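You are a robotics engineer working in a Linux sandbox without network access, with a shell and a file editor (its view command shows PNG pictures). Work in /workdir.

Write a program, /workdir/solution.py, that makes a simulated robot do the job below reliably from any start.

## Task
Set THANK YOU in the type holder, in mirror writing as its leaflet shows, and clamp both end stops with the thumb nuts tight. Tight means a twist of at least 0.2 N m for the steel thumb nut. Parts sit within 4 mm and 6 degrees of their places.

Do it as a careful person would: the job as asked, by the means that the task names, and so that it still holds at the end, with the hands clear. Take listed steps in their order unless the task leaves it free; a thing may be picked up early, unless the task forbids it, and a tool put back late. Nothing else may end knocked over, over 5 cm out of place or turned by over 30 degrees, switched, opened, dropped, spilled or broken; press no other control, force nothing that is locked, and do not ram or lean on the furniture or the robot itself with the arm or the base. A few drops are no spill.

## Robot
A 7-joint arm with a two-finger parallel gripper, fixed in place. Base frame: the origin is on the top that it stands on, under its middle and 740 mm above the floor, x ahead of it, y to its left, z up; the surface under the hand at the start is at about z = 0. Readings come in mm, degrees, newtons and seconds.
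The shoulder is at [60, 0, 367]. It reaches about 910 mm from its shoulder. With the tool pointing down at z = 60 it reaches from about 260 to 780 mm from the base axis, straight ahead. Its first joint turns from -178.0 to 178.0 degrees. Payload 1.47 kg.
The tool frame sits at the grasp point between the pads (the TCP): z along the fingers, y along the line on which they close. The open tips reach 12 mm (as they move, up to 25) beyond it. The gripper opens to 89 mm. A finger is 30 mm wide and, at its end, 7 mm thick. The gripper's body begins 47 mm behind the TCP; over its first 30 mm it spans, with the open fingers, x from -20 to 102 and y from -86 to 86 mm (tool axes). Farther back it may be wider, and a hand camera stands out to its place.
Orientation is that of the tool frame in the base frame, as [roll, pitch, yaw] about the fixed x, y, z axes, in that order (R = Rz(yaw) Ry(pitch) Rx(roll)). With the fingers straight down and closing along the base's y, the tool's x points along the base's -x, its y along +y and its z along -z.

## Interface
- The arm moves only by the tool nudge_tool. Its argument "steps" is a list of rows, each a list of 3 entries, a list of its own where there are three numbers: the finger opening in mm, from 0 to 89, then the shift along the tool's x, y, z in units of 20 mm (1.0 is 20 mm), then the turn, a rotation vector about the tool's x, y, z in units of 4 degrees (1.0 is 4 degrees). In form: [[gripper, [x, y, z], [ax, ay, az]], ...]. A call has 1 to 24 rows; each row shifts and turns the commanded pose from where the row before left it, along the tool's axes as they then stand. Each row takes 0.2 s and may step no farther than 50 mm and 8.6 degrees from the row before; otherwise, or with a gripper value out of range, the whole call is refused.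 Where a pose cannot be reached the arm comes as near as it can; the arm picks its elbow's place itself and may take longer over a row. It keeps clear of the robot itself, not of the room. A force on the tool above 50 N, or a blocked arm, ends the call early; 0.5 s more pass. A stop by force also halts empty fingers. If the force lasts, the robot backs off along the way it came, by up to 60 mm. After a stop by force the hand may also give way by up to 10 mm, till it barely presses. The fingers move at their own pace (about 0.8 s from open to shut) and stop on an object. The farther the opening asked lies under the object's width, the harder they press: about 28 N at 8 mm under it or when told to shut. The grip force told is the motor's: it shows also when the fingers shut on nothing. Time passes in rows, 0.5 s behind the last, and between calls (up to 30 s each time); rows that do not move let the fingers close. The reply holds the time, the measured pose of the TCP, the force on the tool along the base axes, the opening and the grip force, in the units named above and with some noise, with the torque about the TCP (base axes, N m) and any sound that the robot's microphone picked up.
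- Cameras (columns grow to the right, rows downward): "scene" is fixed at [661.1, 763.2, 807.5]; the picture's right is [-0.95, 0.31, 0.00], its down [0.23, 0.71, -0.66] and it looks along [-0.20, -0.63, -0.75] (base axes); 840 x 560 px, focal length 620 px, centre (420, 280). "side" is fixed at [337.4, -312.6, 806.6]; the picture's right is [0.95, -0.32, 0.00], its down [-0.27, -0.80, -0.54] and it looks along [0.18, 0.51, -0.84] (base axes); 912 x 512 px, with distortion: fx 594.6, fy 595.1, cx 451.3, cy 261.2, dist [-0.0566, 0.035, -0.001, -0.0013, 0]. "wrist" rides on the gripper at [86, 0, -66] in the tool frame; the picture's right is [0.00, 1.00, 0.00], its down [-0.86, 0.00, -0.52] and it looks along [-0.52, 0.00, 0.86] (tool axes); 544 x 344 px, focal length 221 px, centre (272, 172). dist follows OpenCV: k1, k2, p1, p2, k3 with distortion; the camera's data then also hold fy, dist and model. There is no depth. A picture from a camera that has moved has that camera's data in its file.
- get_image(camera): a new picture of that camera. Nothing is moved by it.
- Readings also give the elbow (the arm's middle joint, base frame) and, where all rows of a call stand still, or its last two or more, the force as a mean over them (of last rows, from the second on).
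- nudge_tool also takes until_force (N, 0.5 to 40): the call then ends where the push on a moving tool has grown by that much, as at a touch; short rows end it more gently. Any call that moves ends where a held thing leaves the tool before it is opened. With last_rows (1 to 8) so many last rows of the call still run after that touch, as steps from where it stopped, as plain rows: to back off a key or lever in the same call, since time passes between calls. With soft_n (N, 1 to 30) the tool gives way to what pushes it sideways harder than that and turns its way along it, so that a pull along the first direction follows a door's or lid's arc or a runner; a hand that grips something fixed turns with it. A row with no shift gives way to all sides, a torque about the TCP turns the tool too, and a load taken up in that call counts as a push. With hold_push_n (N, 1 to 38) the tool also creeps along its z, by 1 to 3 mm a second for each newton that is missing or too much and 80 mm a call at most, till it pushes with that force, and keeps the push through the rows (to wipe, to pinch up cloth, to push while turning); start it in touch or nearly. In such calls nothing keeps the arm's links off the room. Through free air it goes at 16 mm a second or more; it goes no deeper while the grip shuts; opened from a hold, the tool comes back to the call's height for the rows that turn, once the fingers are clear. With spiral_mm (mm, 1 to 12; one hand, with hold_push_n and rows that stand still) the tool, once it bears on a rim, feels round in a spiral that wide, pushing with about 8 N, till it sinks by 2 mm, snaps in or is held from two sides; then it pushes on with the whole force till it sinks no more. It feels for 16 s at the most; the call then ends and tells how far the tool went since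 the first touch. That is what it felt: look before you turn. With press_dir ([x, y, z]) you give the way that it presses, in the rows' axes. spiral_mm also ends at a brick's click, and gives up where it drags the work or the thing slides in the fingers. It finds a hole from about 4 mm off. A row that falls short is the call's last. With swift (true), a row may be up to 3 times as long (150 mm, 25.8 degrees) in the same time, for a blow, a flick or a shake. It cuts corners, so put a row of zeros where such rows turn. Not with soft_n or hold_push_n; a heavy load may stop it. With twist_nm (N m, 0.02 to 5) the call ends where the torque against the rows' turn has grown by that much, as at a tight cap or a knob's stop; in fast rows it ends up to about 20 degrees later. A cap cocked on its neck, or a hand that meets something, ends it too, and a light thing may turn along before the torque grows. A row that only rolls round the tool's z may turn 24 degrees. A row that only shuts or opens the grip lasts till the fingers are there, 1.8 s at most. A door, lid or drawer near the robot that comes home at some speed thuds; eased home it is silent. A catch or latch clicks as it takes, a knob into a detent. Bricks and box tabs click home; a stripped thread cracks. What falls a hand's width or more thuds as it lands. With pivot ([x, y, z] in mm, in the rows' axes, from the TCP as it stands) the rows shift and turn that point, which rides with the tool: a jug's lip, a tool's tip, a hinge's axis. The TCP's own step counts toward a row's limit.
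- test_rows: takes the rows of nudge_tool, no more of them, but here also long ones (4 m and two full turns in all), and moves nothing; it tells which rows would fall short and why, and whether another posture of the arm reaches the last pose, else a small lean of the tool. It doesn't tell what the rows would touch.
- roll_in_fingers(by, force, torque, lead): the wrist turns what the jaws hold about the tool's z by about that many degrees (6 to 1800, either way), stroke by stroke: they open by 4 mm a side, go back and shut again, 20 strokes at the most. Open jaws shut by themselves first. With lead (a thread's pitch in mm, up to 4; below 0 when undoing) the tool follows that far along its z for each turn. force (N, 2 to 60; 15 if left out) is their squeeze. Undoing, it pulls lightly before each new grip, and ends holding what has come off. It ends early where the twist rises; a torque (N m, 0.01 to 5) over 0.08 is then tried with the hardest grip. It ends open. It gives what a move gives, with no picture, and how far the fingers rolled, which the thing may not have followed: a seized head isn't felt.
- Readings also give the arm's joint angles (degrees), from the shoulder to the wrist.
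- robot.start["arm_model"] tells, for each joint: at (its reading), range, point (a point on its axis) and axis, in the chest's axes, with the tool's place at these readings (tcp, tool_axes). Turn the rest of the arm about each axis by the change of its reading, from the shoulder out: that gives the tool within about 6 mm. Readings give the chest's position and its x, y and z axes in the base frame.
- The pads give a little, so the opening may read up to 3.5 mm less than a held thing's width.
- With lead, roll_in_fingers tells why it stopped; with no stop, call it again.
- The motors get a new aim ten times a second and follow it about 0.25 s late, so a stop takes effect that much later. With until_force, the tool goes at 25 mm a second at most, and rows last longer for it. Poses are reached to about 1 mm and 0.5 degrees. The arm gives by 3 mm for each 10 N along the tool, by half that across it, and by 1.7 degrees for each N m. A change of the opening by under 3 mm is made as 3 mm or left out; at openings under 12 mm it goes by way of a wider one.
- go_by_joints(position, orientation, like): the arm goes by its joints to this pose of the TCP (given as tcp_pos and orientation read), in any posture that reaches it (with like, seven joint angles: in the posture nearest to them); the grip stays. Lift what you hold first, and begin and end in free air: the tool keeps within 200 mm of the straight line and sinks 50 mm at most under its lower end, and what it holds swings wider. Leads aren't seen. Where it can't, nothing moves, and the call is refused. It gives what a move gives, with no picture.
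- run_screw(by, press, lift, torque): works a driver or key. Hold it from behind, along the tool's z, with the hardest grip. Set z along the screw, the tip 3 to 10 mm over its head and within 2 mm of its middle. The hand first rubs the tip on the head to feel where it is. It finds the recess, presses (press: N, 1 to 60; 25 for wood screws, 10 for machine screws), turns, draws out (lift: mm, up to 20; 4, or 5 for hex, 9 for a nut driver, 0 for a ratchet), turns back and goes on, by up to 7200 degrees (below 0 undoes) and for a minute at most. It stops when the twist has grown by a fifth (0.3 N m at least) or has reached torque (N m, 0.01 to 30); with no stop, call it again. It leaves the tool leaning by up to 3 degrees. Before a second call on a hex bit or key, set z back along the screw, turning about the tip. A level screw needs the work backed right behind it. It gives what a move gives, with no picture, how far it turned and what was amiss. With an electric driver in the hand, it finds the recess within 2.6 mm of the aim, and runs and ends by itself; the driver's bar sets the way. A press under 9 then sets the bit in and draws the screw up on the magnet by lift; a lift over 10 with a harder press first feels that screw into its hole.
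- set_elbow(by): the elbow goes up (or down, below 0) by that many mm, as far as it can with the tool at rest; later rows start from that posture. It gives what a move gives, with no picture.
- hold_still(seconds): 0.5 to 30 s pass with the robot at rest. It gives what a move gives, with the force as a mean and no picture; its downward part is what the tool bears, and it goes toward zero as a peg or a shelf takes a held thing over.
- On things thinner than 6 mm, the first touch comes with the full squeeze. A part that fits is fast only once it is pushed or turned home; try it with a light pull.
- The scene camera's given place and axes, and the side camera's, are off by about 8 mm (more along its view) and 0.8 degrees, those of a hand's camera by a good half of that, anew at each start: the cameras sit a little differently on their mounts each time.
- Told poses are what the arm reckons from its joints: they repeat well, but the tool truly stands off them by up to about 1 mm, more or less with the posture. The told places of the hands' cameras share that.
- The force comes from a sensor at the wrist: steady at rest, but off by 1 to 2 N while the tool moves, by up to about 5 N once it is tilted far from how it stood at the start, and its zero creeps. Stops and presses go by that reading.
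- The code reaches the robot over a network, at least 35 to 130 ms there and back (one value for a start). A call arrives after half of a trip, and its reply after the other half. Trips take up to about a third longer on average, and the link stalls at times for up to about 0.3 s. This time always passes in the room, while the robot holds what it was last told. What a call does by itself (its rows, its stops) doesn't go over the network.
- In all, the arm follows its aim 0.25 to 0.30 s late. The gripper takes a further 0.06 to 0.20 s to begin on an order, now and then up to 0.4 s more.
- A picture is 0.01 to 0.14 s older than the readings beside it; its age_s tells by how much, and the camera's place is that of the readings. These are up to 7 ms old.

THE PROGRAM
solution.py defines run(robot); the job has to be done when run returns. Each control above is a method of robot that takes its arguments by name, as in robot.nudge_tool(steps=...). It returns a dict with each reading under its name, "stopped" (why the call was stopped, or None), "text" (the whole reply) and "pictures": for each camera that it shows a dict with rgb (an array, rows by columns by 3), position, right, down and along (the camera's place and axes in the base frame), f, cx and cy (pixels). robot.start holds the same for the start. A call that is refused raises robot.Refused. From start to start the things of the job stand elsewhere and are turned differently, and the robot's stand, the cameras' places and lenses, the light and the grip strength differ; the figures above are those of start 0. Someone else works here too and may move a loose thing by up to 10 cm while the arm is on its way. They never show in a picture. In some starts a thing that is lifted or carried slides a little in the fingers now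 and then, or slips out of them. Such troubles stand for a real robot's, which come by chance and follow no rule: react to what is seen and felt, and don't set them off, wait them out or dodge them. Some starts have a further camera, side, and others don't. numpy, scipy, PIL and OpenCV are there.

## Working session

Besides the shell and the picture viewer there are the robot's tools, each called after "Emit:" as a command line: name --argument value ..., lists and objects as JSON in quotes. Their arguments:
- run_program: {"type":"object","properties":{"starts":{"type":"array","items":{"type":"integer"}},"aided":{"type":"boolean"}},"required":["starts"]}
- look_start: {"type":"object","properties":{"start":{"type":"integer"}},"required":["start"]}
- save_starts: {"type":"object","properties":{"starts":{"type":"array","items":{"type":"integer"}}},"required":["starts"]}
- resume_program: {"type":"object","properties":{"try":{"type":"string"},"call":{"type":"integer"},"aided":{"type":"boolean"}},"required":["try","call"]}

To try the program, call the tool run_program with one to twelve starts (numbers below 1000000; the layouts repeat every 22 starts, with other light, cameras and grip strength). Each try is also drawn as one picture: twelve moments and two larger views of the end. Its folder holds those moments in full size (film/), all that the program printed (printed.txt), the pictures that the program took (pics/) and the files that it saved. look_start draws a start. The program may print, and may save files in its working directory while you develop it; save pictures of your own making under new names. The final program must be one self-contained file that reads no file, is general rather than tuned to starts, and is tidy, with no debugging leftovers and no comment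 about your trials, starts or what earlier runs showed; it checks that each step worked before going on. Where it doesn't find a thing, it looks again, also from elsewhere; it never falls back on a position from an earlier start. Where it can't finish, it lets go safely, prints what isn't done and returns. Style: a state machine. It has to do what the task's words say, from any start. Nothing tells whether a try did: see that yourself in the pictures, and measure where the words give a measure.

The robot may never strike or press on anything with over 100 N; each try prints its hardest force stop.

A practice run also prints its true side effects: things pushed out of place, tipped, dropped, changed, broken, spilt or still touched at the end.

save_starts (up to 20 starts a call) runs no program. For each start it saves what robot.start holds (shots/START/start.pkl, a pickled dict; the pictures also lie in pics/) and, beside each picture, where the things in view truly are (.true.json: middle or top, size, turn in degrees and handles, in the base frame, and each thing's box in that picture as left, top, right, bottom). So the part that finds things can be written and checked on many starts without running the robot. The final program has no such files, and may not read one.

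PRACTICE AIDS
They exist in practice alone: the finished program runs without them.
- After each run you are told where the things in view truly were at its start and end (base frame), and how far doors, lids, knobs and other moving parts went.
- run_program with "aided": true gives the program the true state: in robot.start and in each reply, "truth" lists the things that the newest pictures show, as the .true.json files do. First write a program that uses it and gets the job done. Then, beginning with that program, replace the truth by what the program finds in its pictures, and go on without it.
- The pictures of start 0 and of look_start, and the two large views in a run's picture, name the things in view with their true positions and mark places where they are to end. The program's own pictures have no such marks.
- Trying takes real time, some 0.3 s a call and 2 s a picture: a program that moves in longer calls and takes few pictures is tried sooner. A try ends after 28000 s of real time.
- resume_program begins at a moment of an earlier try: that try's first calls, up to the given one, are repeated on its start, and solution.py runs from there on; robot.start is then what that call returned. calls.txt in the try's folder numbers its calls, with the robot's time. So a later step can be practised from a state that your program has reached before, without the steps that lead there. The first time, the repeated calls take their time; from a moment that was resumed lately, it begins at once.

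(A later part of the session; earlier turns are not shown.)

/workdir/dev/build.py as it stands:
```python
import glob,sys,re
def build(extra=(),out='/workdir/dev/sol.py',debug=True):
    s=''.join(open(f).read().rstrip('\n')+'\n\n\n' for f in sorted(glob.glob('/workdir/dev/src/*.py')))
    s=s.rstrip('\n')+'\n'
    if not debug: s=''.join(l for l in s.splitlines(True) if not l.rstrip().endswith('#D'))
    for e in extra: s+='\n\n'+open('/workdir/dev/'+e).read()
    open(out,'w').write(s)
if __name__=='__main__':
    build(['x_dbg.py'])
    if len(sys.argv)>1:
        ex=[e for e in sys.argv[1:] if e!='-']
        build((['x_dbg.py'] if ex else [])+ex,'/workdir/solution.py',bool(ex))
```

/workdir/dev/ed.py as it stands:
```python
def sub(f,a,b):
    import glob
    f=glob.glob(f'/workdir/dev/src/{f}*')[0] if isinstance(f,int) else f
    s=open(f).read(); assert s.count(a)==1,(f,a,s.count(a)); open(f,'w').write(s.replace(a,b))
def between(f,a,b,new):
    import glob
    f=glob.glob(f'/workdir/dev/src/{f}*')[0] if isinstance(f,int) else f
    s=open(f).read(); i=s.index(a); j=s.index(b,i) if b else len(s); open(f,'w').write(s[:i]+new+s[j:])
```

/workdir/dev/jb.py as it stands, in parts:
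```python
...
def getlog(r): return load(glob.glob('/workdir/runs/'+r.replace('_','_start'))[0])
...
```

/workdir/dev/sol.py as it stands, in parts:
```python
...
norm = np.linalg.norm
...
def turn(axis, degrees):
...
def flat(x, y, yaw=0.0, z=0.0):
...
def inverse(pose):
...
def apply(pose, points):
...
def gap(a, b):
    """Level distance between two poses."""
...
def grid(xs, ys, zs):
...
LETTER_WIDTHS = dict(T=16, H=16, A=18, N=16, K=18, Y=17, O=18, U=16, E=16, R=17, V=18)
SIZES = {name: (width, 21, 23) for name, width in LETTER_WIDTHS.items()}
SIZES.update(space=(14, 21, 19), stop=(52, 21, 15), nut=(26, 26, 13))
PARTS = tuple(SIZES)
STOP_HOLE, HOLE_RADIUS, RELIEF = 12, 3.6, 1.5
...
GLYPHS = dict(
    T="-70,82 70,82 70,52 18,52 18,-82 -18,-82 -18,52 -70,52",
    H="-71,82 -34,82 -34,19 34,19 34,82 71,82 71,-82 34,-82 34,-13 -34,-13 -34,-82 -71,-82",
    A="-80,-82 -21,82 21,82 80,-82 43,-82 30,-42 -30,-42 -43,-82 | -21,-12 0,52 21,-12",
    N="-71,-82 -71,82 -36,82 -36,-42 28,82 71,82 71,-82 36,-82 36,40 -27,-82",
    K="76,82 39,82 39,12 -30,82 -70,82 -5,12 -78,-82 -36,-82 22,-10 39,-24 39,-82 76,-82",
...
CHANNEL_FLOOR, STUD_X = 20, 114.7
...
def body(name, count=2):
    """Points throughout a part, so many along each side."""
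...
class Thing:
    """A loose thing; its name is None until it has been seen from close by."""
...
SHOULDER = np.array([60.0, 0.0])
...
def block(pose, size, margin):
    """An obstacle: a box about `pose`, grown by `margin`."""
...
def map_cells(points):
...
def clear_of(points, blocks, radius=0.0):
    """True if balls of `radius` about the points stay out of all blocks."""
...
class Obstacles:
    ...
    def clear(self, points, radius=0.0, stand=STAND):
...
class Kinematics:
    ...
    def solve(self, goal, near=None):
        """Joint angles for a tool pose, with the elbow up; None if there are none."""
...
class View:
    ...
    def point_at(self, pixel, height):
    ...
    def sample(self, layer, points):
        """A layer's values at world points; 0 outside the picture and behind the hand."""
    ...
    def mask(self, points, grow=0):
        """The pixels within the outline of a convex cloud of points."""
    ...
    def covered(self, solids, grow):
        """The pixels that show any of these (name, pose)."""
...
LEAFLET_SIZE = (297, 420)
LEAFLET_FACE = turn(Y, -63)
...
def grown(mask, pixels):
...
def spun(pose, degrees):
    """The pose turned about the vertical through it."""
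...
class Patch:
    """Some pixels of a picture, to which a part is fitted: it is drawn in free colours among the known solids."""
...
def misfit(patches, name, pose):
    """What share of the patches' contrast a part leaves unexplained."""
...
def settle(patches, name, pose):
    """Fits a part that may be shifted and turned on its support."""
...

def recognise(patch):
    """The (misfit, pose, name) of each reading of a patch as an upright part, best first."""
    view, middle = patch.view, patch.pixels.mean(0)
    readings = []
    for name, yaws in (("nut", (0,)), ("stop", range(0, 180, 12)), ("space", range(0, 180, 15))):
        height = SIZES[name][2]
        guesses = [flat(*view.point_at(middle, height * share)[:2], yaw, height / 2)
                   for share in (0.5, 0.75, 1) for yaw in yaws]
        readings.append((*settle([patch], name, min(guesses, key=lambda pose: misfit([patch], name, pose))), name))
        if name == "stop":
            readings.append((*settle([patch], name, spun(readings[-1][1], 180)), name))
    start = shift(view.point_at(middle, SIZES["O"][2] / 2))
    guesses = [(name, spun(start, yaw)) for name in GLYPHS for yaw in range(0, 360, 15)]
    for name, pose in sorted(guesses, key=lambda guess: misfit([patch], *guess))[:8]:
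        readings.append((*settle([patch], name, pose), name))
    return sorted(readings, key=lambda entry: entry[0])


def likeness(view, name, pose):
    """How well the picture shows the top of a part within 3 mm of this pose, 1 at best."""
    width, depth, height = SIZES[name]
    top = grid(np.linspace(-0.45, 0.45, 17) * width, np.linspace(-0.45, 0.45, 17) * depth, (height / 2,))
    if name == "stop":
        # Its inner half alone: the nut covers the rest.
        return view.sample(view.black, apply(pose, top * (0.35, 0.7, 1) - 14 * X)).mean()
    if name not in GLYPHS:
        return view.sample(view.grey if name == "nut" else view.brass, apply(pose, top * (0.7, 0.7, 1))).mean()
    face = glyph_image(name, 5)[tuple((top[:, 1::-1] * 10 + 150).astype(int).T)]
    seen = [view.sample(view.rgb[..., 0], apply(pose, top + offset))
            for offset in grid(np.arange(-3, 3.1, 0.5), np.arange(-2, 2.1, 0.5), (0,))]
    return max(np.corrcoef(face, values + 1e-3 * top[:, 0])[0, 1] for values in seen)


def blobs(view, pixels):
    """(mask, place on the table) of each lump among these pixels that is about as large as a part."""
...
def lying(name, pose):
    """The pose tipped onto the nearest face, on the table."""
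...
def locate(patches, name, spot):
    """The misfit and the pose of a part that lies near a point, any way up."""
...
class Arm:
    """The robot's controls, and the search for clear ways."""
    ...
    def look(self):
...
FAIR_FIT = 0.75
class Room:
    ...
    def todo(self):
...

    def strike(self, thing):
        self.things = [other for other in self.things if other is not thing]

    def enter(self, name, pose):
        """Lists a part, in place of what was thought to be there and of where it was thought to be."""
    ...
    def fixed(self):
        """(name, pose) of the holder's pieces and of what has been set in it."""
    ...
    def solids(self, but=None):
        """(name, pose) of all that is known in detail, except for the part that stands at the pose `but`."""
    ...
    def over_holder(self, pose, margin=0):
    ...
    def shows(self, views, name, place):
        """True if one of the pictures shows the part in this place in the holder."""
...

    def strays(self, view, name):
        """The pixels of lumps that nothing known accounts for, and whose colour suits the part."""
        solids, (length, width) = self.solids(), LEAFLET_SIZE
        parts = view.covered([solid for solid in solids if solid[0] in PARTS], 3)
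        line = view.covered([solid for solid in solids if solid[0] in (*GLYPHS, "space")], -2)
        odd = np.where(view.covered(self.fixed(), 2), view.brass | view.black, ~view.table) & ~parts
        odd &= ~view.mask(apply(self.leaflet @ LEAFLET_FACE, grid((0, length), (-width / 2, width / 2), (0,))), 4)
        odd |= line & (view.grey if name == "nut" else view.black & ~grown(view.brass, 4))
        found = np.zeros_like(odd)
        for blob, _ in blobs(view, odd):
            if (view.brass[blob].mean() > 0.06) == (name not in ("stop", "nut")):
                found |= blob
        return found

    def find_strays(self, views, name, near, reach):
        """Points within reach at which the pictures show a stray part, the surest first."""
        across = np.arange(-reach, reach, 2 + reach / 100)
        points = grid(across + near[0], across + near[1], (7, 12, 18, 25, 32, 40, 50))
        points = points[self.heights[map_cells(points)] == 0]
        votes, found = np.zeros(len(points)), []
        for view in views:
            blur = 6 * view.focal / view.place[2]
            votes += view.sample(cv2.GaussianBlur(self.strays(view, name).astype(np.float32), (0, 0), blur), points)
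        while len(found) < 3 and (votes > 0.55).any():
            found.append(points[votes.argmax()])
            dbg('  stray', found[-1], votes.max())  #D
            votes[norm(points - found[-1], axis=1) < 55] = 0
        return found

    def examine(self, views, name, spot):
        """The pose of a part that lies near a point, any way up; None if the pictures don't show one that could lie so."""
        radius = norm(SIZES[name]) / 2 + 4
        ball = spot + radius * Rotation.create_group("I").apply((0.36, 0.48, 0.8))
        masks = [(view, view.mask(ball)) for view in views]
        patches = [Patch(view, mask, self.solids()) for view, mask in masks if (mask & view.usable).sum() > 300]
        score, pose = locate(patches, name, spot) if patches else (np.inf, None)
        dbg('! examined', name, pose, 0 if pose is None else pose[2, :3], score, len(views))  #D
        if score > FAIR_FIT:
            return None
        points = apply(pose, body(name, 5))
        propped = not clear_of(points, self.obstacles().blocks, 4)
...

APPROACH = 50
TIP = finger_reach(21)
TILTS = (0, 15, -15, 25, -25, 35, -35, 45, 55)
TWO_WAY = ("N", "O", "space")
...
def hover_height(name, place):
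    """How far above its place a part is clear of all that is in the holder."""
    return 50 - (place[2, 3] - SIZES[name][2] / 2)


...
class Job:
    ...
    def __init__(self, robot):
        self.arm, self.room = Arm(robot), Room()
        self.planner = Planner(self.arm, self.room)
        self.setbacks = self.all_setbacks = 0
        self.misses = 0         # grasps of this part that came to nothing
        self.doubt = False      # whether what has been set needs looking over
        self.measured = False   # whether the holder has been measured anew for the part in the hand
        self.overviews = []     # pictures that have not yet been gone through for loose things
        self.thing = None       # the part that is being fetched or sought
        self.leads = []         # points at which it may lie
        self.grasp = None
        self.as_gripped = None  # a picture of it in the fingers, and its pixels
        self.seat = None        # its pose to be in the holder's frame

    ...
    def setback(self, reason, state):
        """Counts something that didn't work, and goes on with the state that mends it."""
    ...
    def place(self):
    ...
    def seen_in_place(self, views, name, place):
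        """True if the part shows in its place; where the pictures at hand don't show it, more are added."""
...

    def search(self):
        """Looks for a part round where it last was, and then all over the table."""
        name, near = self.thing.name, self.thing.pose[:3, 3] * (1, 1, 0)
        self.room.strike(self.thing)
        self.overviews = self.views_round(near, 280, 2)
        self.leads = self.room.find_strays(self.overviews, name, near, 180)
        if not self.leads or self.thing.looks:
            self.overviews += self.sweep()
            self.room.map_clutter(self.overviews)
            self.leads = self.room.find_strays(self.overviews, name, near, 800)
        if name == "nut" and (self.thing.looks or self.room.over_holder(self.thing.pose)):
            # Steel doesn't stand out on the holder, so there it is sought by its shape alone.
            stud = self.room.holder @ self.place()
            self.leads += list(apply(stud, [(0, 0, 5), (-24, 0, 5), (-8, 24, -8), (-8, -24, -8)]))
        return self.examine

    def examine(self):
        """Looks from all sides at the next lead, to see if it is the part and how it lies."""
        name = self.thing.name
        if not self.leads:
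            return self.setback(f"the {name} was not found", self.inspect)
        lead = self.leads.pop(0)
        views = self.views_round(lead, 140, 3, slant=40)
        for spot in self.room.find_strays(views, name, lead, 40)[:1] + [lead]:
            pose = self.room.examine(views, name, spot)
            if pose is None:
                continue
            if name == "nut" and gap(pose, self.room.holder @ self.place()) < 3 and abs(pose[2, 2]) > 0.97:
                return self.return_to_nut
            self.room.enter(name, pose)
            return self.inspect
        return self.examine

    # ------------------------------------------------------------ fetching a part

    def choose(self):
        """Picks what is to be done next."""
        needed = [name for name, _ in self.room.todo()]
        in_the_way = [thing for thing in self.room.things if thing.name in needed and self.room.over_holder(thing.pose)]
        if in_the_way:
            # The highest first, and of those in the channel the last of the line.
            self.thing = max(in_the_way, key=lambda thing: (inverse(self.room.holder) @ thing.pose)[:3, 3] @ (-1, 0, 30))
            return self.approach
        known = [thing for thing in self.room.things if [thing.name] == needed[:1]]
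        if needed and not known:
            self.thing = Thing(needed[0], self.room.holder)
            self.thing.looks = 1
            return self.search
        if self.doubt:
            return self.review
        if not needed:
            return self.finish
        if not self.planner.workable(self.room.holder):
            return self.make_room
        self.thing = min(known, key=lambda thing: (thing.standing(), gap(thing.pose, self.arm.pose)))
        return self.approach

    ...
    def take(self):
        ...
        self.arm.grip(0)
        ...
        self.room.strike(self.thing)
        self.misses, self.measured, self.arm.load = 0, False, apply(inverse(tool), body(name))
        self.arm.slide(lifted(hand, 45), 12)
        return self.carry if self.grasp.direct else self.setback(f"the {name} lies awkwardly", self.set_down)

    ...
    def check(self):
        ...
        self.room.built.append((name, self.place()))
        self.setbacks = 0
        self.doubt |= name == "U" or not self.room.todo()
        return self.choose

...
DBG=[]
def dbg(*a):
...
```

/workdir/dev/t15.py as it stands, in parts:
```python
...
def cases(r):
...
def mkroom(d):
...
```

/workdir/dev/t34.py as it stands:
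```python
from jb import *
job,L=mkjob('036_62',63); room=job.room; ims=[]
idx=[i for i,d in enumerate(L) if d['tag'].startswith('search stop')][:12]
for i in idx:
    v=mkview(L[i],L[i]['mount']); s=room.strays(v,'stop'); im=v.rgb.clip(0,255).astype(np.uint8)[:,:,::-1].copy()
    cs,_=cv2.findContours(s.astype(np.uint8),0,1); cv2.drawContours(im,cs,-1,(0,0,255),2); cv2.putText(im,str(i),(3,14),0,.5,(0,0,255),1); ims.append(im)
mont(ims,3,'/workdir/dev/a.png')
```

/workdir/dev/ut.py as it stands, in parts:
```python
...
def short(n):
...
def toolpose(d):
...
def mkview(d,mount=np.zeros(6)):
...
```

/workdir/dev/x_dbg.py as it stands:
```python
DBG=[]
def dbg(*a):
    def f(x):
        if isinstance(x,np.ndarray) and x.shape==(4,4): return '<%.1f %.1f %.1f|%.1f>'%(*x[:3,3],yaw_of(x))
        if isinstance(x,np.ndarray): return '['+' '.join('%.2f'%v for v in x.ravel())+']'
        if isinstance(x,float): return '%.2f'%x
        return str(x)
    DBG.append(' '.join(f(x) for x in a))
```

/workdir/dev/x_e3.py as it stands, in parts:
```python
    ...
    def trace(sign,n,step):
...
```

View /workdir/dev/b.png

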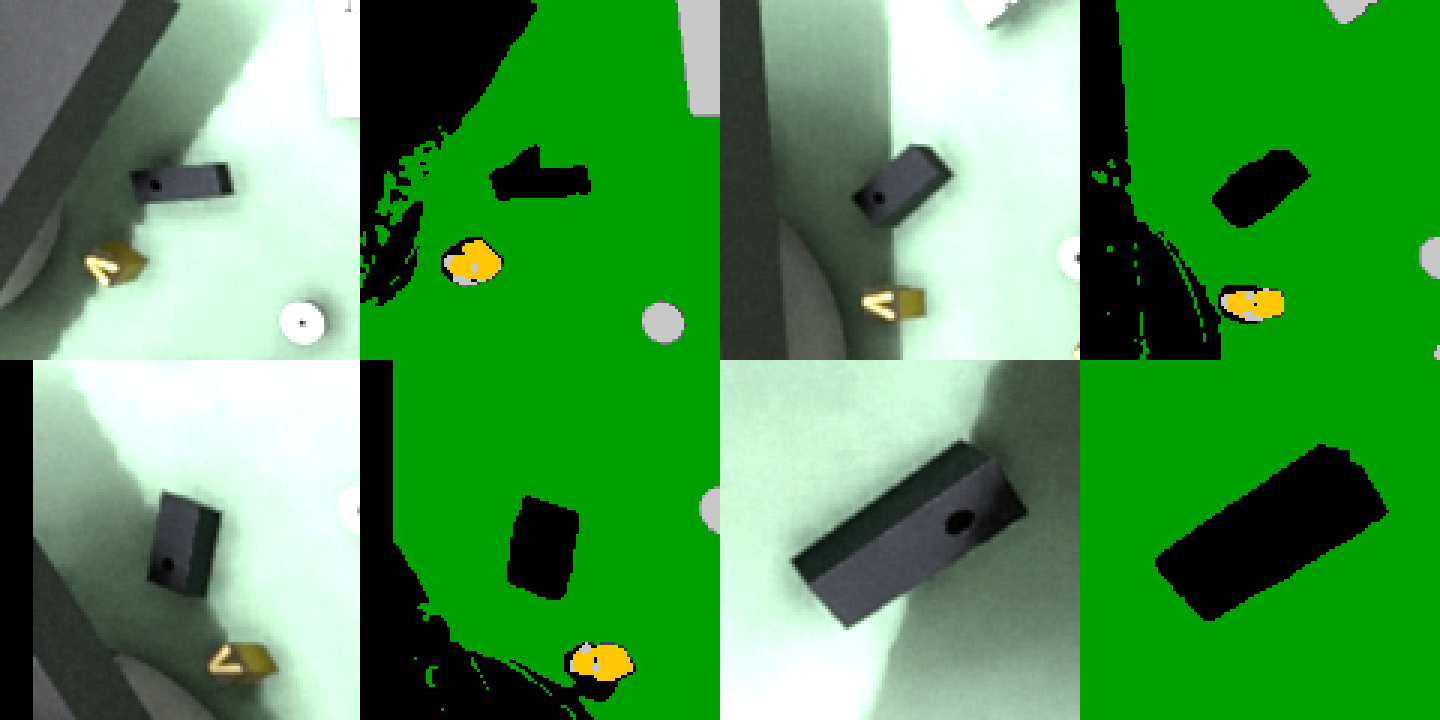

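View /workdir/dev/a.png

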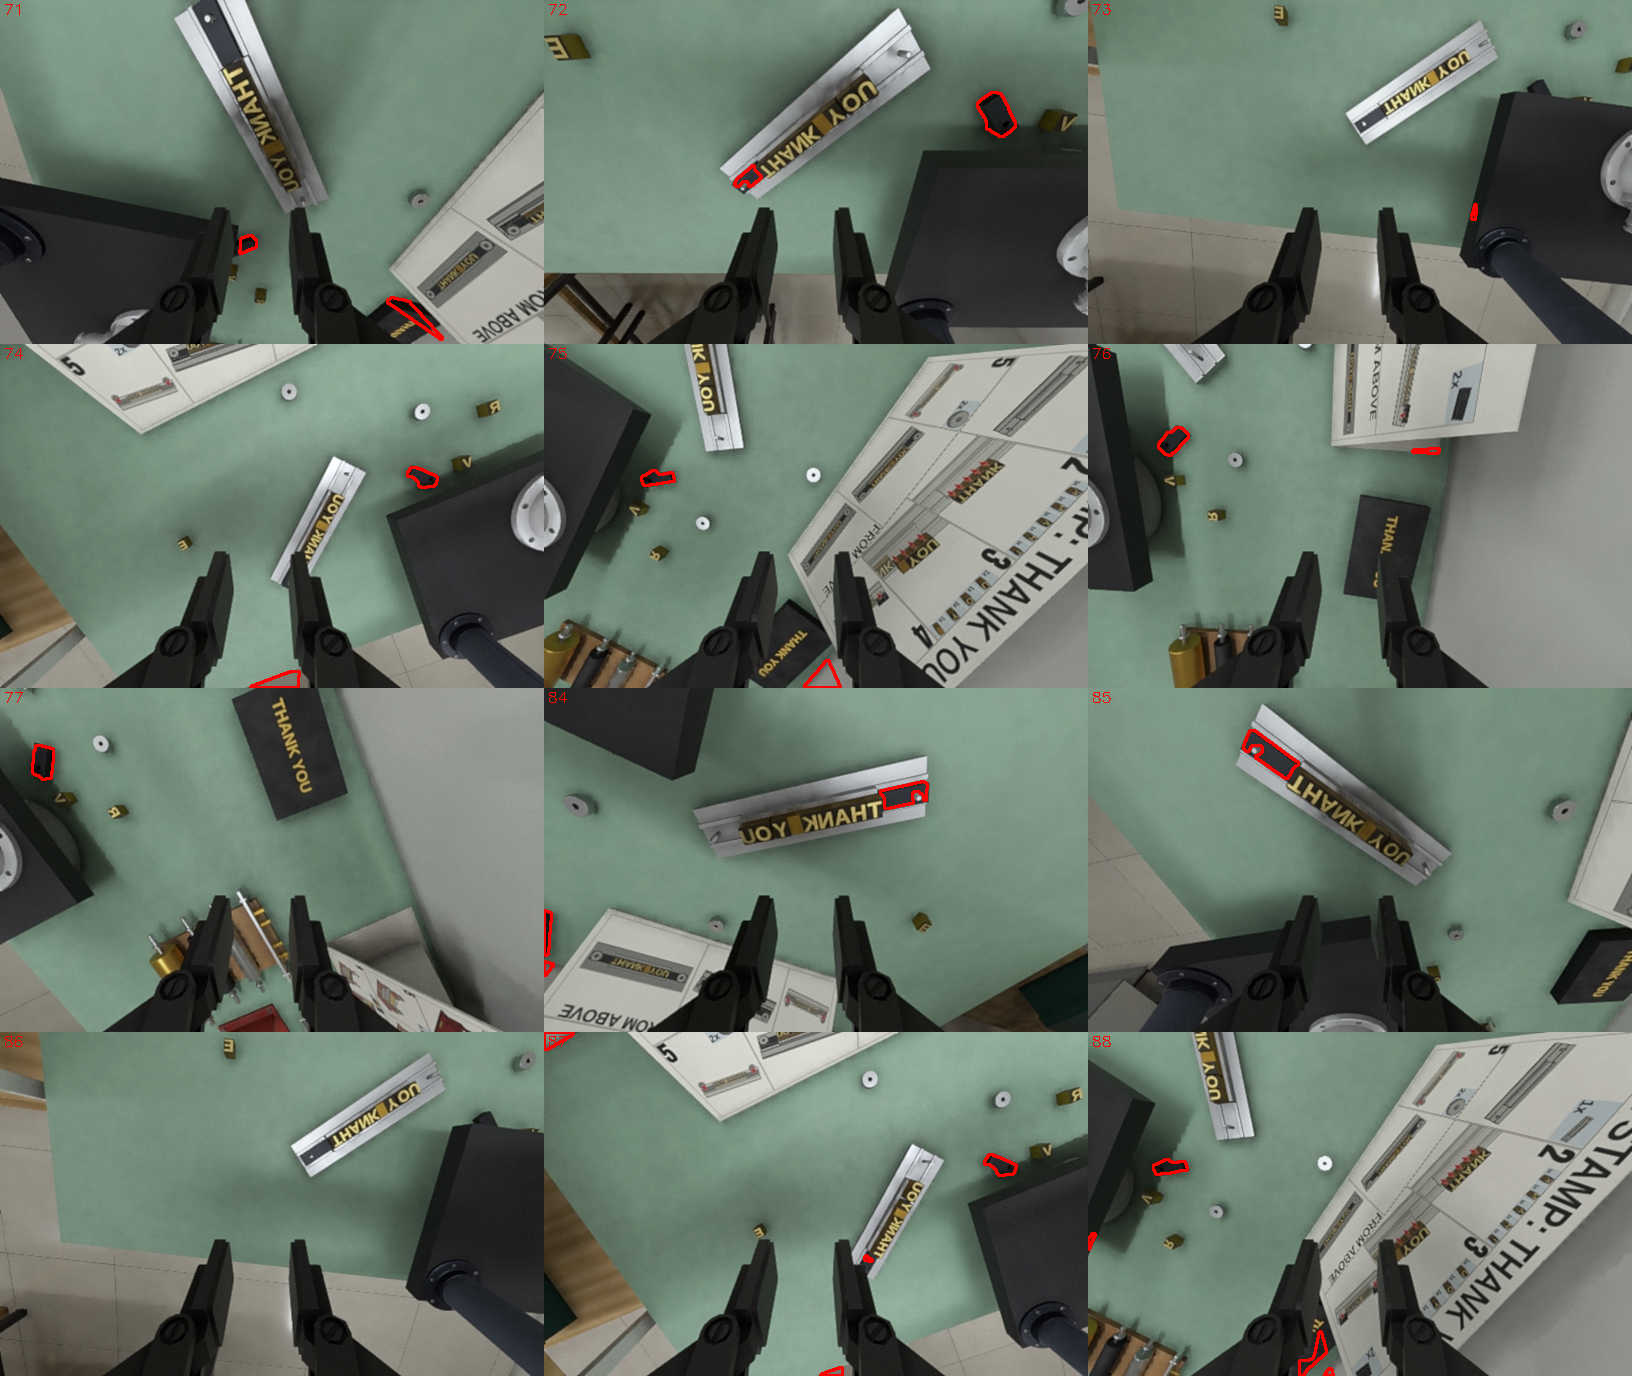

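```bash
cd /workdir; python3 - <<'E'
import glob,re,collections,numpy as np
D=collections.defaultdict(list)
for f in glob.glob('runs/03[0-6]*/dbg.txt')+glob.glob('runs/02[5-9]*/dbg.txt'):
    if 'start61' in f or 'start62' in f: continue
    for l in open(f):
        m=re.match(r'! examined (\w+) <(\S+) (\S+) (\S+)\|\S+> \[(.*)\] (\S+) (\d)',l)
        if m:
            n=m[1] if len(m[1])>1 else 'glyph'; z=float(m[4]); up=abs(np.array(m[5].split(),float)).max()>0.999
            D[n,'table' if z<13.5 and up else 'other'].append(float(m[6]))
for k,v in sorted(D.items()): print(k,len(v),np.percentile(v,[5,50,90,97]).round(2),sorted(v)[-8:])
E
```

```text
('glyph', 'other') 41 [0.18 0.61 0.74 0.8 ] [0.71, 0.72, 0.73, 0.74, 0.74, 0.78, 0.8, 0.83]
('glyph', 'table') 190 [0.16 0.24 0.49 0.85] [0.83, 0.85, 0.86, 0.86, 0.87, 0.87, 0.88, 0.9]
('nut', 'table') 11 [0.24 0.42 0.47 0.75] [0.38, 0.41, 0.42, 0.42, 0.42, 0.44, 0.47, 0.87]
('space', 'table') 11 [0.18 0.22 0.28 0.32] [0.2, 0.21, 0.22, 0.23, 0.23, 0.26, 0.28, 0.34]
('stop', 'other') 4 [0.51 0.58 0.76 0.79] [0.51, 0.52, 0.65, 0.8]
('stop', 'table') 24 [0.23 0.3  0.33 0.35] [0.31, 0.31, 0.31, 0.32, 0.32, 0.34, 0.34, 0.38]
```

```bash
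cd /workdir; python3 - <<'E'
import glob,re,collections,numpy as np
for f in sorted(glob.glob('runs/03[0-6]*/dbg.txt')+glob.glob('runs/02[5-9]*/dbg.txt')):
    if 'start61' in f or 'start62' in f: continue
    for l in open(f):
        m=re.match(r'! examined (\w) <(\S+) (\S+) (\S+)\|\S+> \[(.*)\] (\S+) (\d)',l)
        if m and float(m[4])<13.5 and 0.42<float(m[6])<0.8: print(f[5:-8],l.strip())
E
```

```text
026_start0 ! examined U <406.7 136.0 12.8|8.2> [-0.68 -0.73 0.01] 0.46 3
027_start45 ! examined U <299.9 475.2 11.5|157.0> [-0.00 0.00 1.00] 0.51 3
027_start46 ! examined H <351.1 24.6 11.5|58.1> [-0.00 0.00 1.00] 0.44 3
027_start47 ! examined T <89.7 389.9 11.5|173.2> [0.00 -0.00 1.00] 0.53 3
027_start47 ! examined H <98.9 299.5 11.5|-172.9> [0.00 0.00 1.00] 0.59 3
027_start49 ! examined T <323.4 213.6 11.5|163.9> [0.00 -0.00 1.00] 0.44 3
027_start49 ! examined H <325.4 -148.9 11.5|-159.8> [-0.00 0.00 1.00] 0.48 3
027_start50 ! examined K <201.1 599.4 11.5|-131.0> [0.00 -0.00 1.00] 0.46 3
027_start51 ! examined N <349.5 -25.2 11.5|10.2> [-0.00 0.00 1.00] 0.51 3
027_start51 ! examined Y <197.9 599.3 11.5|107.0> [0.00 0.00 1.00] 0.45 3
027_start52 ! examined K <199.6 600.6 11.5|123.6> [-0.00 0.00 1.00] 0.45 3
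033_start45 ! examined U <300.7 475.1 11.5|158.1> [0.00 -0.00 1.00] 0.45 3
033_start47 ! examined Y <75.5 601.1 11.5|31.0> [0.00 -0.00 1.00] 0.45 3
033_start50 ! examined T <239.2 -420.4 12.2|-83.9> [0.54 0.82 0.21] 0.61 3
033_start50 ! examined T <359.2 -303.0 11.5|109.5> [-0.00 0.00 1.00] 0.79 3
033_start50 ! examined T <377.7 -269.7 10.5|12.2> [0.00 1.00 0.00] 0.79 3
033_start50 ! examined T <381.9 -274.8 11.5|14.6> [-0.00 0.00 1.00] 0.79 3
033_start55 ! examined T <529.7 195.6 11.5|170.8> [0.00 -0.00 1.00] 0.49 3
033_start58 ! examined T <329.7 478.6 11.5|-112.0> [0.00 0.00 1.00] 0.43 3
036_start63 ! examined H <176.9 -274.8 11.5|4.5> [-0.00 0.00 1.00] 0.61 3
036_start63 ! examined A <577.9 323.5 11.5|109.0> [0.00 0.00 1.00] 0.52 3
036_start63 ! examined O <375.1 -200.5 11.5|-9.3> [0.00 0.00 1.00] 0.59 3
```

```bash
cd /workdir/dev; cp -r src src_bak_036; python3 - <<'E'
from ed import *
# reading types
between(50,"def recognise(patch):","def likeness(",'''def upright_types(patches, names, middle):
    """The (misfit, pose, name) of the likeliest among these types, standing with their middle about here."""
    guesses = [(name, flat(*middle[:2], yaw, middle[2])) for name in names for yaw in range(0, 360, 15)]
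    likeliest = sorted(guesses, key=lambda guess: misfit(patches, *guess))[:8]
    return [(*settle(patches, name, pose), name) for name, pose in likeliest]


def recognise(patch):
    """The (misfit, pose, name) of each reading of a patch as an upright part, best first."""
    view, middle = patch.view, patch.pixels.mean(0)
    readings = upright_types([patch], GLYPHS, view.point_at(middle, TYPE_HEIGHT / 2))
    for name, yaws in (("nut", (0,)), ("stop", range(0, 180, 12)), ("space", range(0, 180, 15))):
        height = SIZES[name][2]
        guesses = [flat(*view.point_at(middle, height * share)[:2], yaw, height / 2)
                   for share in (0.5, 0.75, 1) for yaw in yaws]
        readings.append((*settle([patch], name, min(guesses, key=lambda pose: misfit([patch], name, pose))), name))
        if name == "stop":
            readings.append((*settle([patch], name, spun(readings[-1][1], 180)), name))
    return sorted(readings, key=lambda entry: entry[0])


''')
sub(20,"SIZES = {name: (width, 21, 23) for name, width in LETTER_WIDTHS.items()}","TYPE_HEIGHT = 23\nSIZES = {name: (width, 21, TYPE_HEIGHT) for name, width in LETTER_WIDTHS.items()}")
sub(20,"PARTS = tuple(SIZES)","PARTS, BRASS = tuple(SIZES), (*LETTER_WIDTHS, \"space\")")
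sub(65,'''    def strike(self, thing):''','''    def missing(self):
        """The names of the parts that are still needed and aren't listed."""
        needed = collections.Counter(name for name, _ in self.todo())
        return list(needed - collections.Counter(thing.name for thing in self.things))

    def strike(self, thing):''')
between(65,"    def strays(self, view, name):",None,'''    def strays(self, view, name):
        """The pixels of lumps on the table or the holder that nothing known accounts for, and whose colour suits the part."""
        solids, (length, width) = self.solids(), LEAFLET_SIZE
        parts = view.covered([solid for solid in solids if solid[0] in PARTS], 3)
        line = view.covered([solid for solid in solids if solid[0] in BRASS], -2)
        holder = view.covered(self.fixed(), 2)
        odd = np.where(holder, view.brass | view.black, ~view.table) & ~parts
        odd &= ~view.mask(apply(self.leaflet @ LEAFLET_FACE, grid((0, length), (-width / 2, width / 2), (0,))), 4)
        odd |= line & (view.grey if name == "nut" else view.black & ~grown(view.brass, 4))
        ground = np.pad((view.table | holder | parts) & view.usable, 6)
        found = np.zeros_like(odd)
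        for blob, _ in blobs(view, odd):
            ring = grown(np.pad(blob, 6), 6) & ~grown(np.pad(blob, 6), 2)
            if (view.brass[blob].mean() > 0.06) == (name in BRASS) and ground[ring].mean() > 0.55:
                found |= blob
        return found

    def find_strays(self, views, name, near, reach):
        """Points within reach at which the pictures show a stray part, the surest first."""
        across = np.arange(-reach, reach, 2 + reach / 100)
        points = grid(across + near[0], across + near[1], (7, 12, 18, 25, 32, 40, 50))
        points = points[(self.heights[map_cells(points)] == 0) & (norm(points[:, :2] - SHOULDER, axis=1) < 900)
                        & (apply(inverse(self.leaflet), points)[:, 0] < 200)]
        votes, found = np.zeros(len(points)), []
        for view in views:
            blur = 6 * view.focal / view.place[2]
            votes += view.sample(cv2.GaussianBlur(self.strays(view, name).astype(np.float32), (0, 0), blur), points)
        while len(found) < 3 and (votes > 0.55).any():
            found.append(points[votes.argmax()])
            dbg('  stray', found[-1], votes.max())  #D
            votes[norm(points - found[-1], axis=1) < 55] = 0
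        return found

    def examine(self, views, name, spot):
        """The name and the pose of the part that lies near a point, any way up: the one sought, or one much like it."""
        radius = norm(SIZES[name]) / 2 + 4
        ball = spot + radius * Rotation.create_group("I").apply((0.36, 0.48, 0.8))
        masks = [(view, view.mask(ball)) for view in views]
        patches = [Patch(view, mask, self.solids()) for view, mask in masks if (mask & view.usable).sum() > 300]
        if not patches:
            return None, None
        score, pose = locate(patches, name, spot)
        dbg('! examined', name, pose, pose[2, :3], score, len(views))  #D
        if name in BRASS:
            foot = apply(pose, body(name))[:, 2].min()
            unset = set(GLYPHS) - {name for name, _ in self.built}
            rivals = upright_types(patches, sorted(unset), np.r_[pose[:2, 3], foot * (foot > 6) + TYPE_HEIGHT / 2])
            rivals += [(*locate(patches, other, spot), other) for other in self.missing() if other in BRASS and other != name]
            rival = min(rivals, key=lambda entry: entry[0])
            if rival[0] < 0.85 * score:
                dbg('! rather', rival[2], rival[1], rival[0])  #D
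                score, pose, name = rival
        propped = not clear_of(apply(pose, body(name, 5)), [block(at, SIZES[other], 6) for other, at in self.solids()])
        plausible = propped or np.allclose(pose, lying(name, pose), atol=0.1)
        return (name, pose) if score < FAIR_FIT and plausible else (None, None)
''')
sub(70,'''    """How far above its place a part is clear of all that is in the holder."""
    return 50 - (place[2, 3] - SIZES[name][2] / 2)''','''    """How far above its place a part is clear of all that is in the holder, even if it slides in the fingers."""
    return CHANNEL_FLOOR + TYPE_HEIGHT + SLIDE + 3 - (place[2, 3] - SIZES[name][2] / 2)''')
sub(70,"APPROACH = 50\n","APPROACH = 50\nSLIDE = 12  # how far a part can slide down the fingers before it falls\n")
sub(80,'''        self.misses, self.measured, self.arm.load = 0, False, apply(inverse(tool), body(name))
''','''        self.misses, self.measured = 0, False
        self.arm.load = np.vstack([apply(inverse(tool), body(name)) + slid * Z for slid in (0, SLIDE)])
''')
between(80,"        for spot in self.room.find_strays(views, name, lead, 40)[:1] + [lead]:","    # ------------------------------------------------------------ fetching a part",'''        for spot in self.room.find_strays(views, name, lead, 40)[:1] + [lead]:
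            found, pose = self.room.examine(views, name, spot)
            if found is None:
                continue
            if found == "nut" and gap(pose, self.room.holder @ self.place()) < 3 and abs(pose[2, 2]) > 0.97:
                return self.return_to_nut
            self.room.enter(found, pose)
            return self.inspect if found == name else self.examine
        return self.examine

''')
between(80,"        needed = [name for name, _ in self.room.todo()]","        if self.doubt:",'''        needed = [name for name, _ in self.room.todo()]
        for name in self.room.missing():
            if name in BRASS and name not in self.sought:
                return self.seek(name)
        in_the_way = [thing for thing in self.room.things if thing.name in needed and self.room.over_holder(thing.pose)]
        if in_the_way:
            # The highest first, and of those in the channel the last of the line.
            self.thing = max(in_the_way, key=lambda thing: (inverse(self.room.holder) @ thing.pose)[:3, 3] @ (-1, 0, 30))
            return self.approach
        known = [thing for thing in self.room.things if [thing.name] == needed[:1]]
        if needed and not known:
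            return self.seek(needed[0])
''')
sub(80,'''    def search(self):''','''    def seek(self, name):
        """Begins the search for a part of which there is no trace."""
        self.sought.add(name)
        self.thing = Thing(name, self.room.holder)
        self.thing.looks = 1
        return self.search

    def search(self):''')
sub(80,"        self.leads = []         # points at which it may lie\n","        self.leads = []         # points at which it may lie\n        self.sought = set()     # parts for which the whole table has been searched\n")
sub(80,'''        name = self.thing.name
        self.thing.pose = self.room.holder @ self.place()
        if not self.seen_in_place([self.arm.look()], name, self.place()):
            return self.setback(f"the {name} is not seen in its place", self.search)
        self.room.built.append((name, self.place()))
        self.setbacks = 0
        self.doubt |= name == "U" or not self.room.todo()
        return self.choose
''','''        name, views, built = self.thing.name, [self.arm.look()], self.room.built
        self.thing.pose = self.room.holder @ self.place()
        if not self.seen_in_place(views, name, self.place()):
            self.doubt = True
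            return self.setback(f"the {name} is not seen in its place", self.search)
        neighbour_gone = name in BRASS and not all(self.room.shows(views, *part) for part in built[-1:])
        built.append((name, self.place()))
        self.setbacks = 0
        self.doubt |= neighbour_gone or name == "U" or not self.room.todo()
        return self.choose
''')
sub(80,'''        self.setbacks = 0
        return self.setback(reason, self.choose)''','''        self.setbacks, self.sought = 0, set()
        return self.setback(reason, self.choose)''')
E
python3 build.py; python3 t34.py; cat > t35.py <<'E'
from jb import *
for r in sys.argv[1:]:
    L=getlog(r); out=[]
    for i,d in enumerate(L):
        if d['tag'].startswith('check') and not L[i-1]['tag'].startswith('check') and 0<d['built']<9:
            room=mkroom(d); v=mkview(d,d['mount']); n,p=room.built[-1]
            out.append('%s%.2f'%(n[0],likeness(v,n,room.holder@p)))
    print(r,*out)
E
python3 t35.py 036_50 036_51 036_59 036_60 036_61 036_62 036_63 036_64 036_65 035_55
```

```text
036_50 T0.87 H0.96 A0.96 N0.94 K0.95 s1.00 Y0.90 O0.96
036_51 T0.98 H0.97 A0.96 N0.94 K0.93 s1.00 Y0.96 O0.96
036_59 T0.94 H0.97 A0.94 N0.93 K0.93 s1.00 Y0.88 O0.96
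036_60 T0.89 H0.97 A0.95 N0.94 K0.89 s1.00 Y0.96 O0.94
036_61 T0.93 H0.91 A-0.01 N0.90 K0.87 s1.00 Y0.93 O0.93
036_62 T0.88 H0.95 A0.97 N0.94 K0.92 s1.00 Y0.86 O0.94
036_63 T0.94 H0.88 A0.90 N0.91 K0.89 s1.00 Y0.89 O0.91
036_64 T0.90 H0.97 A0.95 N0.96 K0.96 s1.00 Y0.97 O0.96
036_65 T0.90 H0.98 A0.97 N0.95 K0.94 s1.00 Y0.96 O0.94
035_55 T0.87 H0.95 A0.96 N0.95 K0.92 s1.00 Y0.96 O0.95
```

View /workdir/dev/a.png

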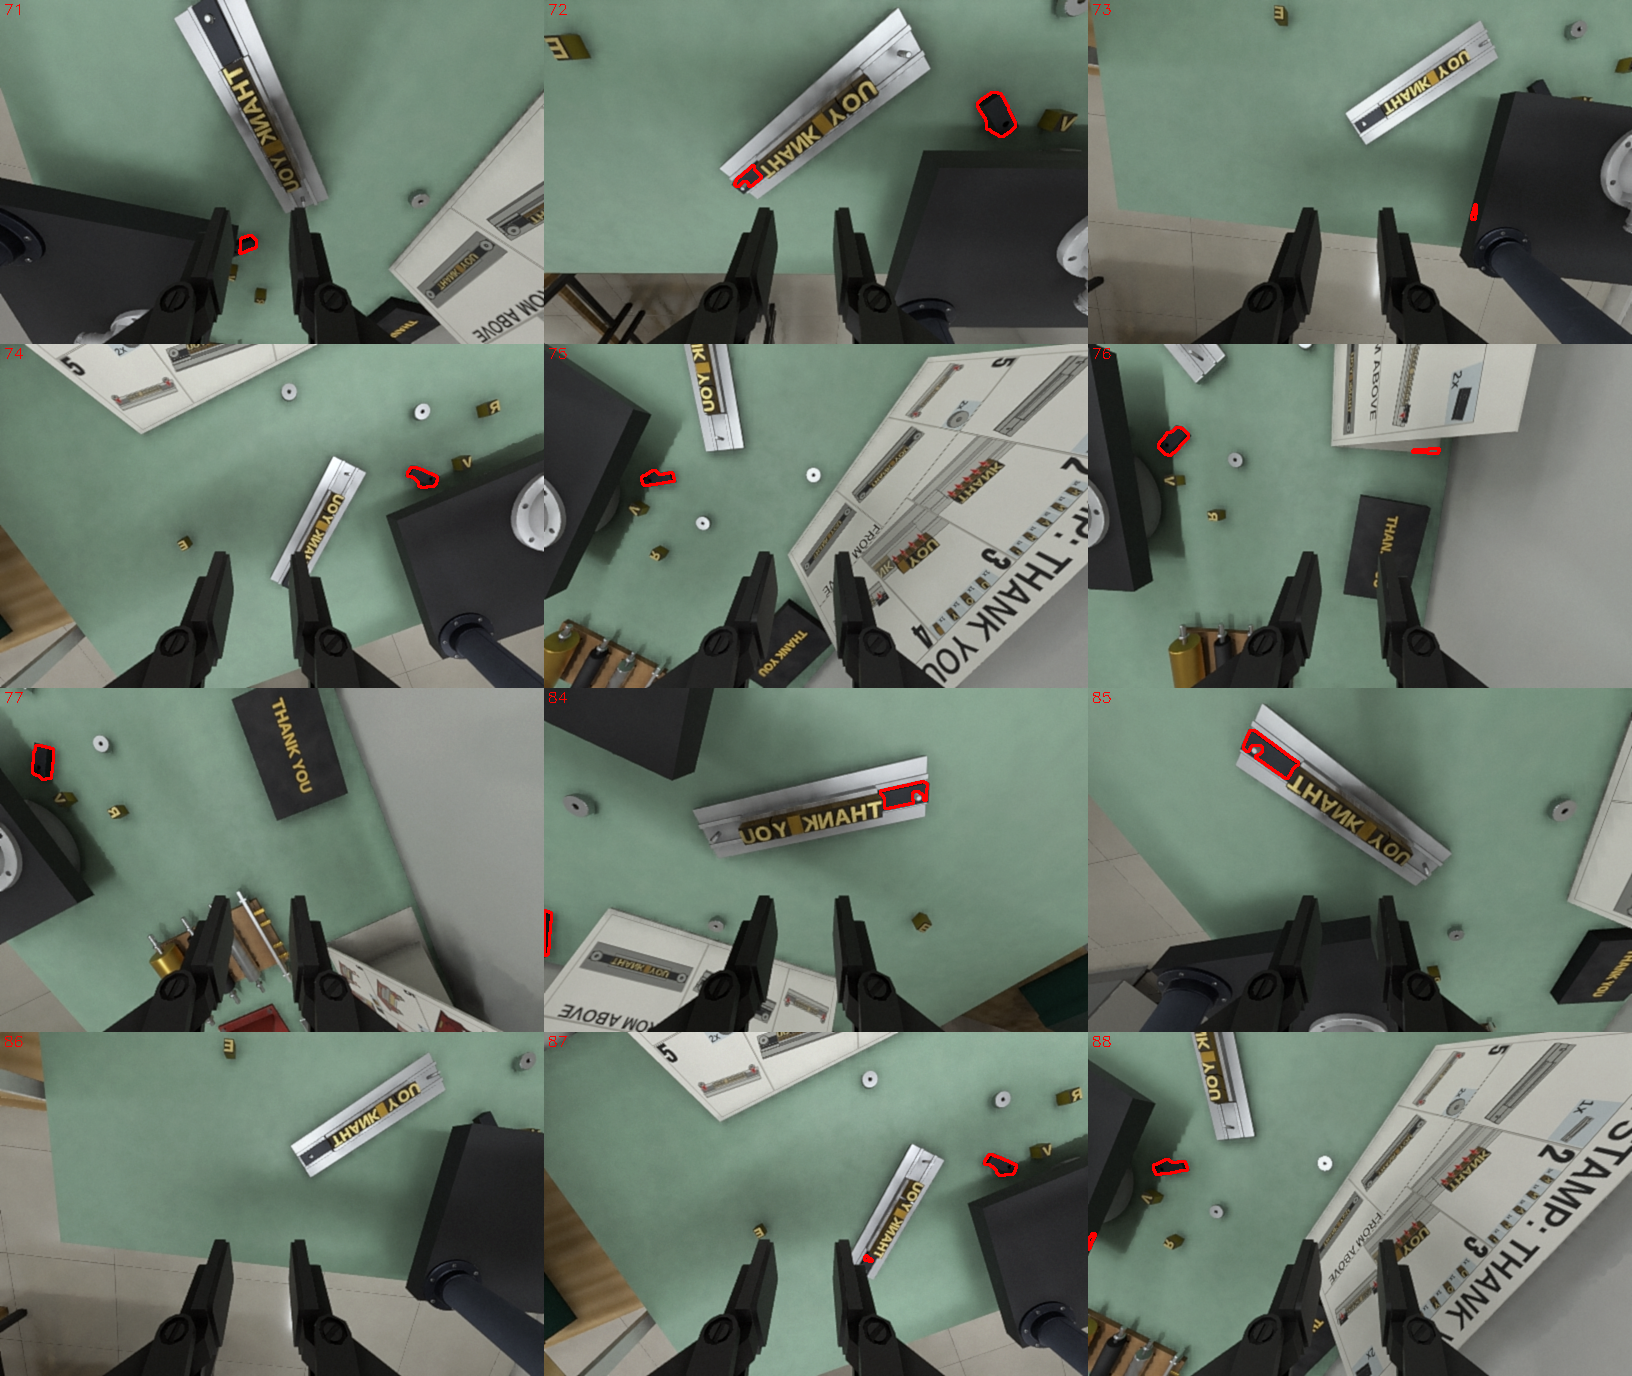

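```bash
cd /workdir/dev; cat > t36.py <<'E'
from t15 import *
import sol
for r in sys.argv[1:]:
    for i,ds in cases(r):
        name=ds[0]['tag'].split()[1]; room=mkroom(ds[0]); views=[mkview(d,d['mount']) for d in ds]
        rays=[(v.place,apply(toolpose(d),apply(turn(Y,-18),Z))-toolpose(d)[:3,3]) for v,d in zip(views,ds)]; A=sum(np.eye(3)-np.outer(r,r) for p,r in rays); b=sum((np.eye(3)-np.outer(r,r))@p for p,r in rays); g=apply(toolpose(ds[0]),Arm.CAMERA+140*apply(turn(Y,-18),Z)); aim=np.linalg.solve(A+1e-3*np.eye(3),b+1e-3*g)
        ts=[t for d in ds for t in d['truth'] if short(t['name']) not in (None,'holder')]
        t0=time.time(); spot=(room.find_strays(views,name,aim,40)+[aim])[0]; sol.DBG.clear()
        found,pose=room.examine(views,name,spot)
        t=min(ts,key=lambda t:norm(np.array(t['centre'])-(spot if pose is None else pose[:3,3])))
        if pose is None: print(r,i,name,'NONE; true',short(t['name']),(spot-t['centre']).round(),t['tilt'],sol.DBG[-1][-9:]); continue
        tilt=np.degrees(np.arccos(np.clip(pose[2,2],-1,1))); err=pose[:3,3]-t['centre']
        bad=found!=short(t['name']) or norm(err)>2.5 or abs(tilt-t['tilt'])>8 and (len(name)==1 or abs(180-tilt-t['tilt'])>8)
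        if bad or found!=name: print(r,i,name,'->',found,'true',short(t['name']),'err',err.round(1),'tilt %.0f'%tilt,t['tilt'],'t %.1f'%(time.time()-t0),'BAD'*bool(bad),[l[-7:] for l in sol.DBG],flush=True)
    print(r,'done',flush=True)
E
(timeout 560 python3 t36.py 036_61 > o0.txt 2>&1 &) ; timeout 560 python3 t36.py 036_63 033_45 033_47 033_55 > o1.txt 2>&1; cat o0.txt o1.txt
```

```text
036_61 103 Y -> Y true T err [ 0.5 -0.8 -1.1] tilt 89 90 t 16.2 BAD [' 0.46 3']
036_61 108 K -> Y true Y err [-0.5 -0.5 -2. ] tilt 0 0 t 17.9  [' 0.79 3', '1> 0.61']
036_63 28 A -> A true A err [ 2.9 -1.5 -0.5] tilt 0 0 t 10.6 BAD [' 0.52 3']
036_63 done
033_45 done
033_47 done
033_55 done
```

```bash
cd /workdir/dev; sleep 100; cat o0.txt; cd ..; python3 dev/build.py x_tap.py
```

```text
036_61 103 Y -> Y true T err [ 0.5 -0.8 -1.1] tilt 89 90 t 16.2 BAD [' 0.46 3']
036_61 108 K -> Y true Y err [-0.5 -0.5 -2. ] tilt 0 0 t 17.9  [' 0.79 3', '1> 0.61']
036_61 112 N NONE; true K [-2.  7. -5.] 0 0] 0.87 3
036_61 122 space -> space true Y err [ 1.5  6.6 -5. ] tilt 14 0 t 10.6 BAD [' 0.75 3']
036_61 125 space -> K true K err [ 0.1  0.2 -0.5] tilt 0 0 t 9.6  [' 0.80 3', '4> 0.39']
036_61 133 Y -> T true T err [ 0.1 -0.1  0. ] tilt 90 90 t 16.5  [' 0.36 3', '5> 0.24']
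036_61 143 T -> T true space err [-0.4 -4.9  1.3] tilt 85 0 t 14.2 BAD [' 0.75 3']
```

Emit:
run_program --starts '[62]' --aided true

```text
start 62: the program ran to its end; ended at 1856 s after 1186 calls; force stops 0; side effects: none; picture: runs/037_start62/film.png
truly, at the start (base frame, mm): type holder middle [143.0, 324.0, 19.0], turned -49.0 degrees; letter t type middle [53.0, 525.0, 12.0], turned 81.0 degrees; letter h type middle [276.0, 29.0, 12.0], turned -120.0 degrees; letter a type middle [-15.0, 617.0, 12.0], turned -51.0 degrees; letter n type middle [299.0, 204.0, 12.0], turned 79.0 degrees; letter k type middle [239.0, 638.0, 12.0], turned -145.0 degrees; brass space middle [336.0, 81.0, 10.0], turned 106.0 degrees; letter y type middle [256.0, 500.0, 12.0], turned 69.0 degrees; letter o type middle [259.0, -32.0, 12.0], turned 90.0 degrees; letter u type middle [326.0, 607.0, 12.0], turned -141.0 degrees; black end stop middle [306.0, 353.0, 8.0], turned -154.0 degrees; black end stop middle [155.0, 109.0, 8.0], turned -135.0 degrees; steel thumb nut middle [382.0, 276.0, 7.0], turned 140.0 degrees; steel thumb nut middle [261.0, 83.0, 7.0], turned -89.0 degrees; type leaflet middle [525.0, 329.0, 133.0], turned -90.0 degrees; letter e type middle [220.0, 565.0, 12.0], turned -87.0 degrees
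truly, at the end (base frame, mm): type holder middle [143.0, 324.0, 19.0], turned -49.0 degrees; letter t type middle [99.0, 375.0, 32.0], turned 131.0 degrees; letter h type middle [109.0, 363.0, 32.0], turned 131.0 degrees; letter a type middle [120.0, 350.0, 32.0], turned 131.0 degrees; letter n type middle [132.0, 337.0, 32.0], turned 131.0 degrees; letter k type middle [143.0, 324.0, 32.0], turned 131.0 degrees; brass space middle [153.0, 312.0, 30.0], turned -49.0 degrees; letter y type middle [163.0, 300.0, 32.0], turned 131.0 degrees; letter o type middle [176.0, 286.0, 32.0], turned 131.0 degrees; letter u type middle [187.0, 272.0, 32.0], turned 131.0 degrees; black end stop middle [76.0, 401.0, 19.0], turned 131.0 degrees; black end stop middle [210.0, 246.0, 20.0], turned -49.0 degrees; steel thumb nut middle [68.0, 411.0, 33.0], turned 169.0 degrees; steel thumb nut middle [244.0, 83.0, 13.0], turned -89.0 degrees; letter r type middle [220.0, -20.0, 12.0], turned -90.0 degrees; letter v type middle [150.0, 40.0, 12.0], turned -90.0 degrees
Not done: nut; the nut is no longer where it was seen.
 s; 12 nut is no longer where it was s; 12 nut was not found; 12 nut was not found; 12 nut cannot be reached; 12 nut was not found; 12 nut is no longer where it was s; 12 nut was not found; 12 nut was not found; 12 nut has moved; 12 nut is no longer where it was s; GIVE UP nut is no longer where it
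```

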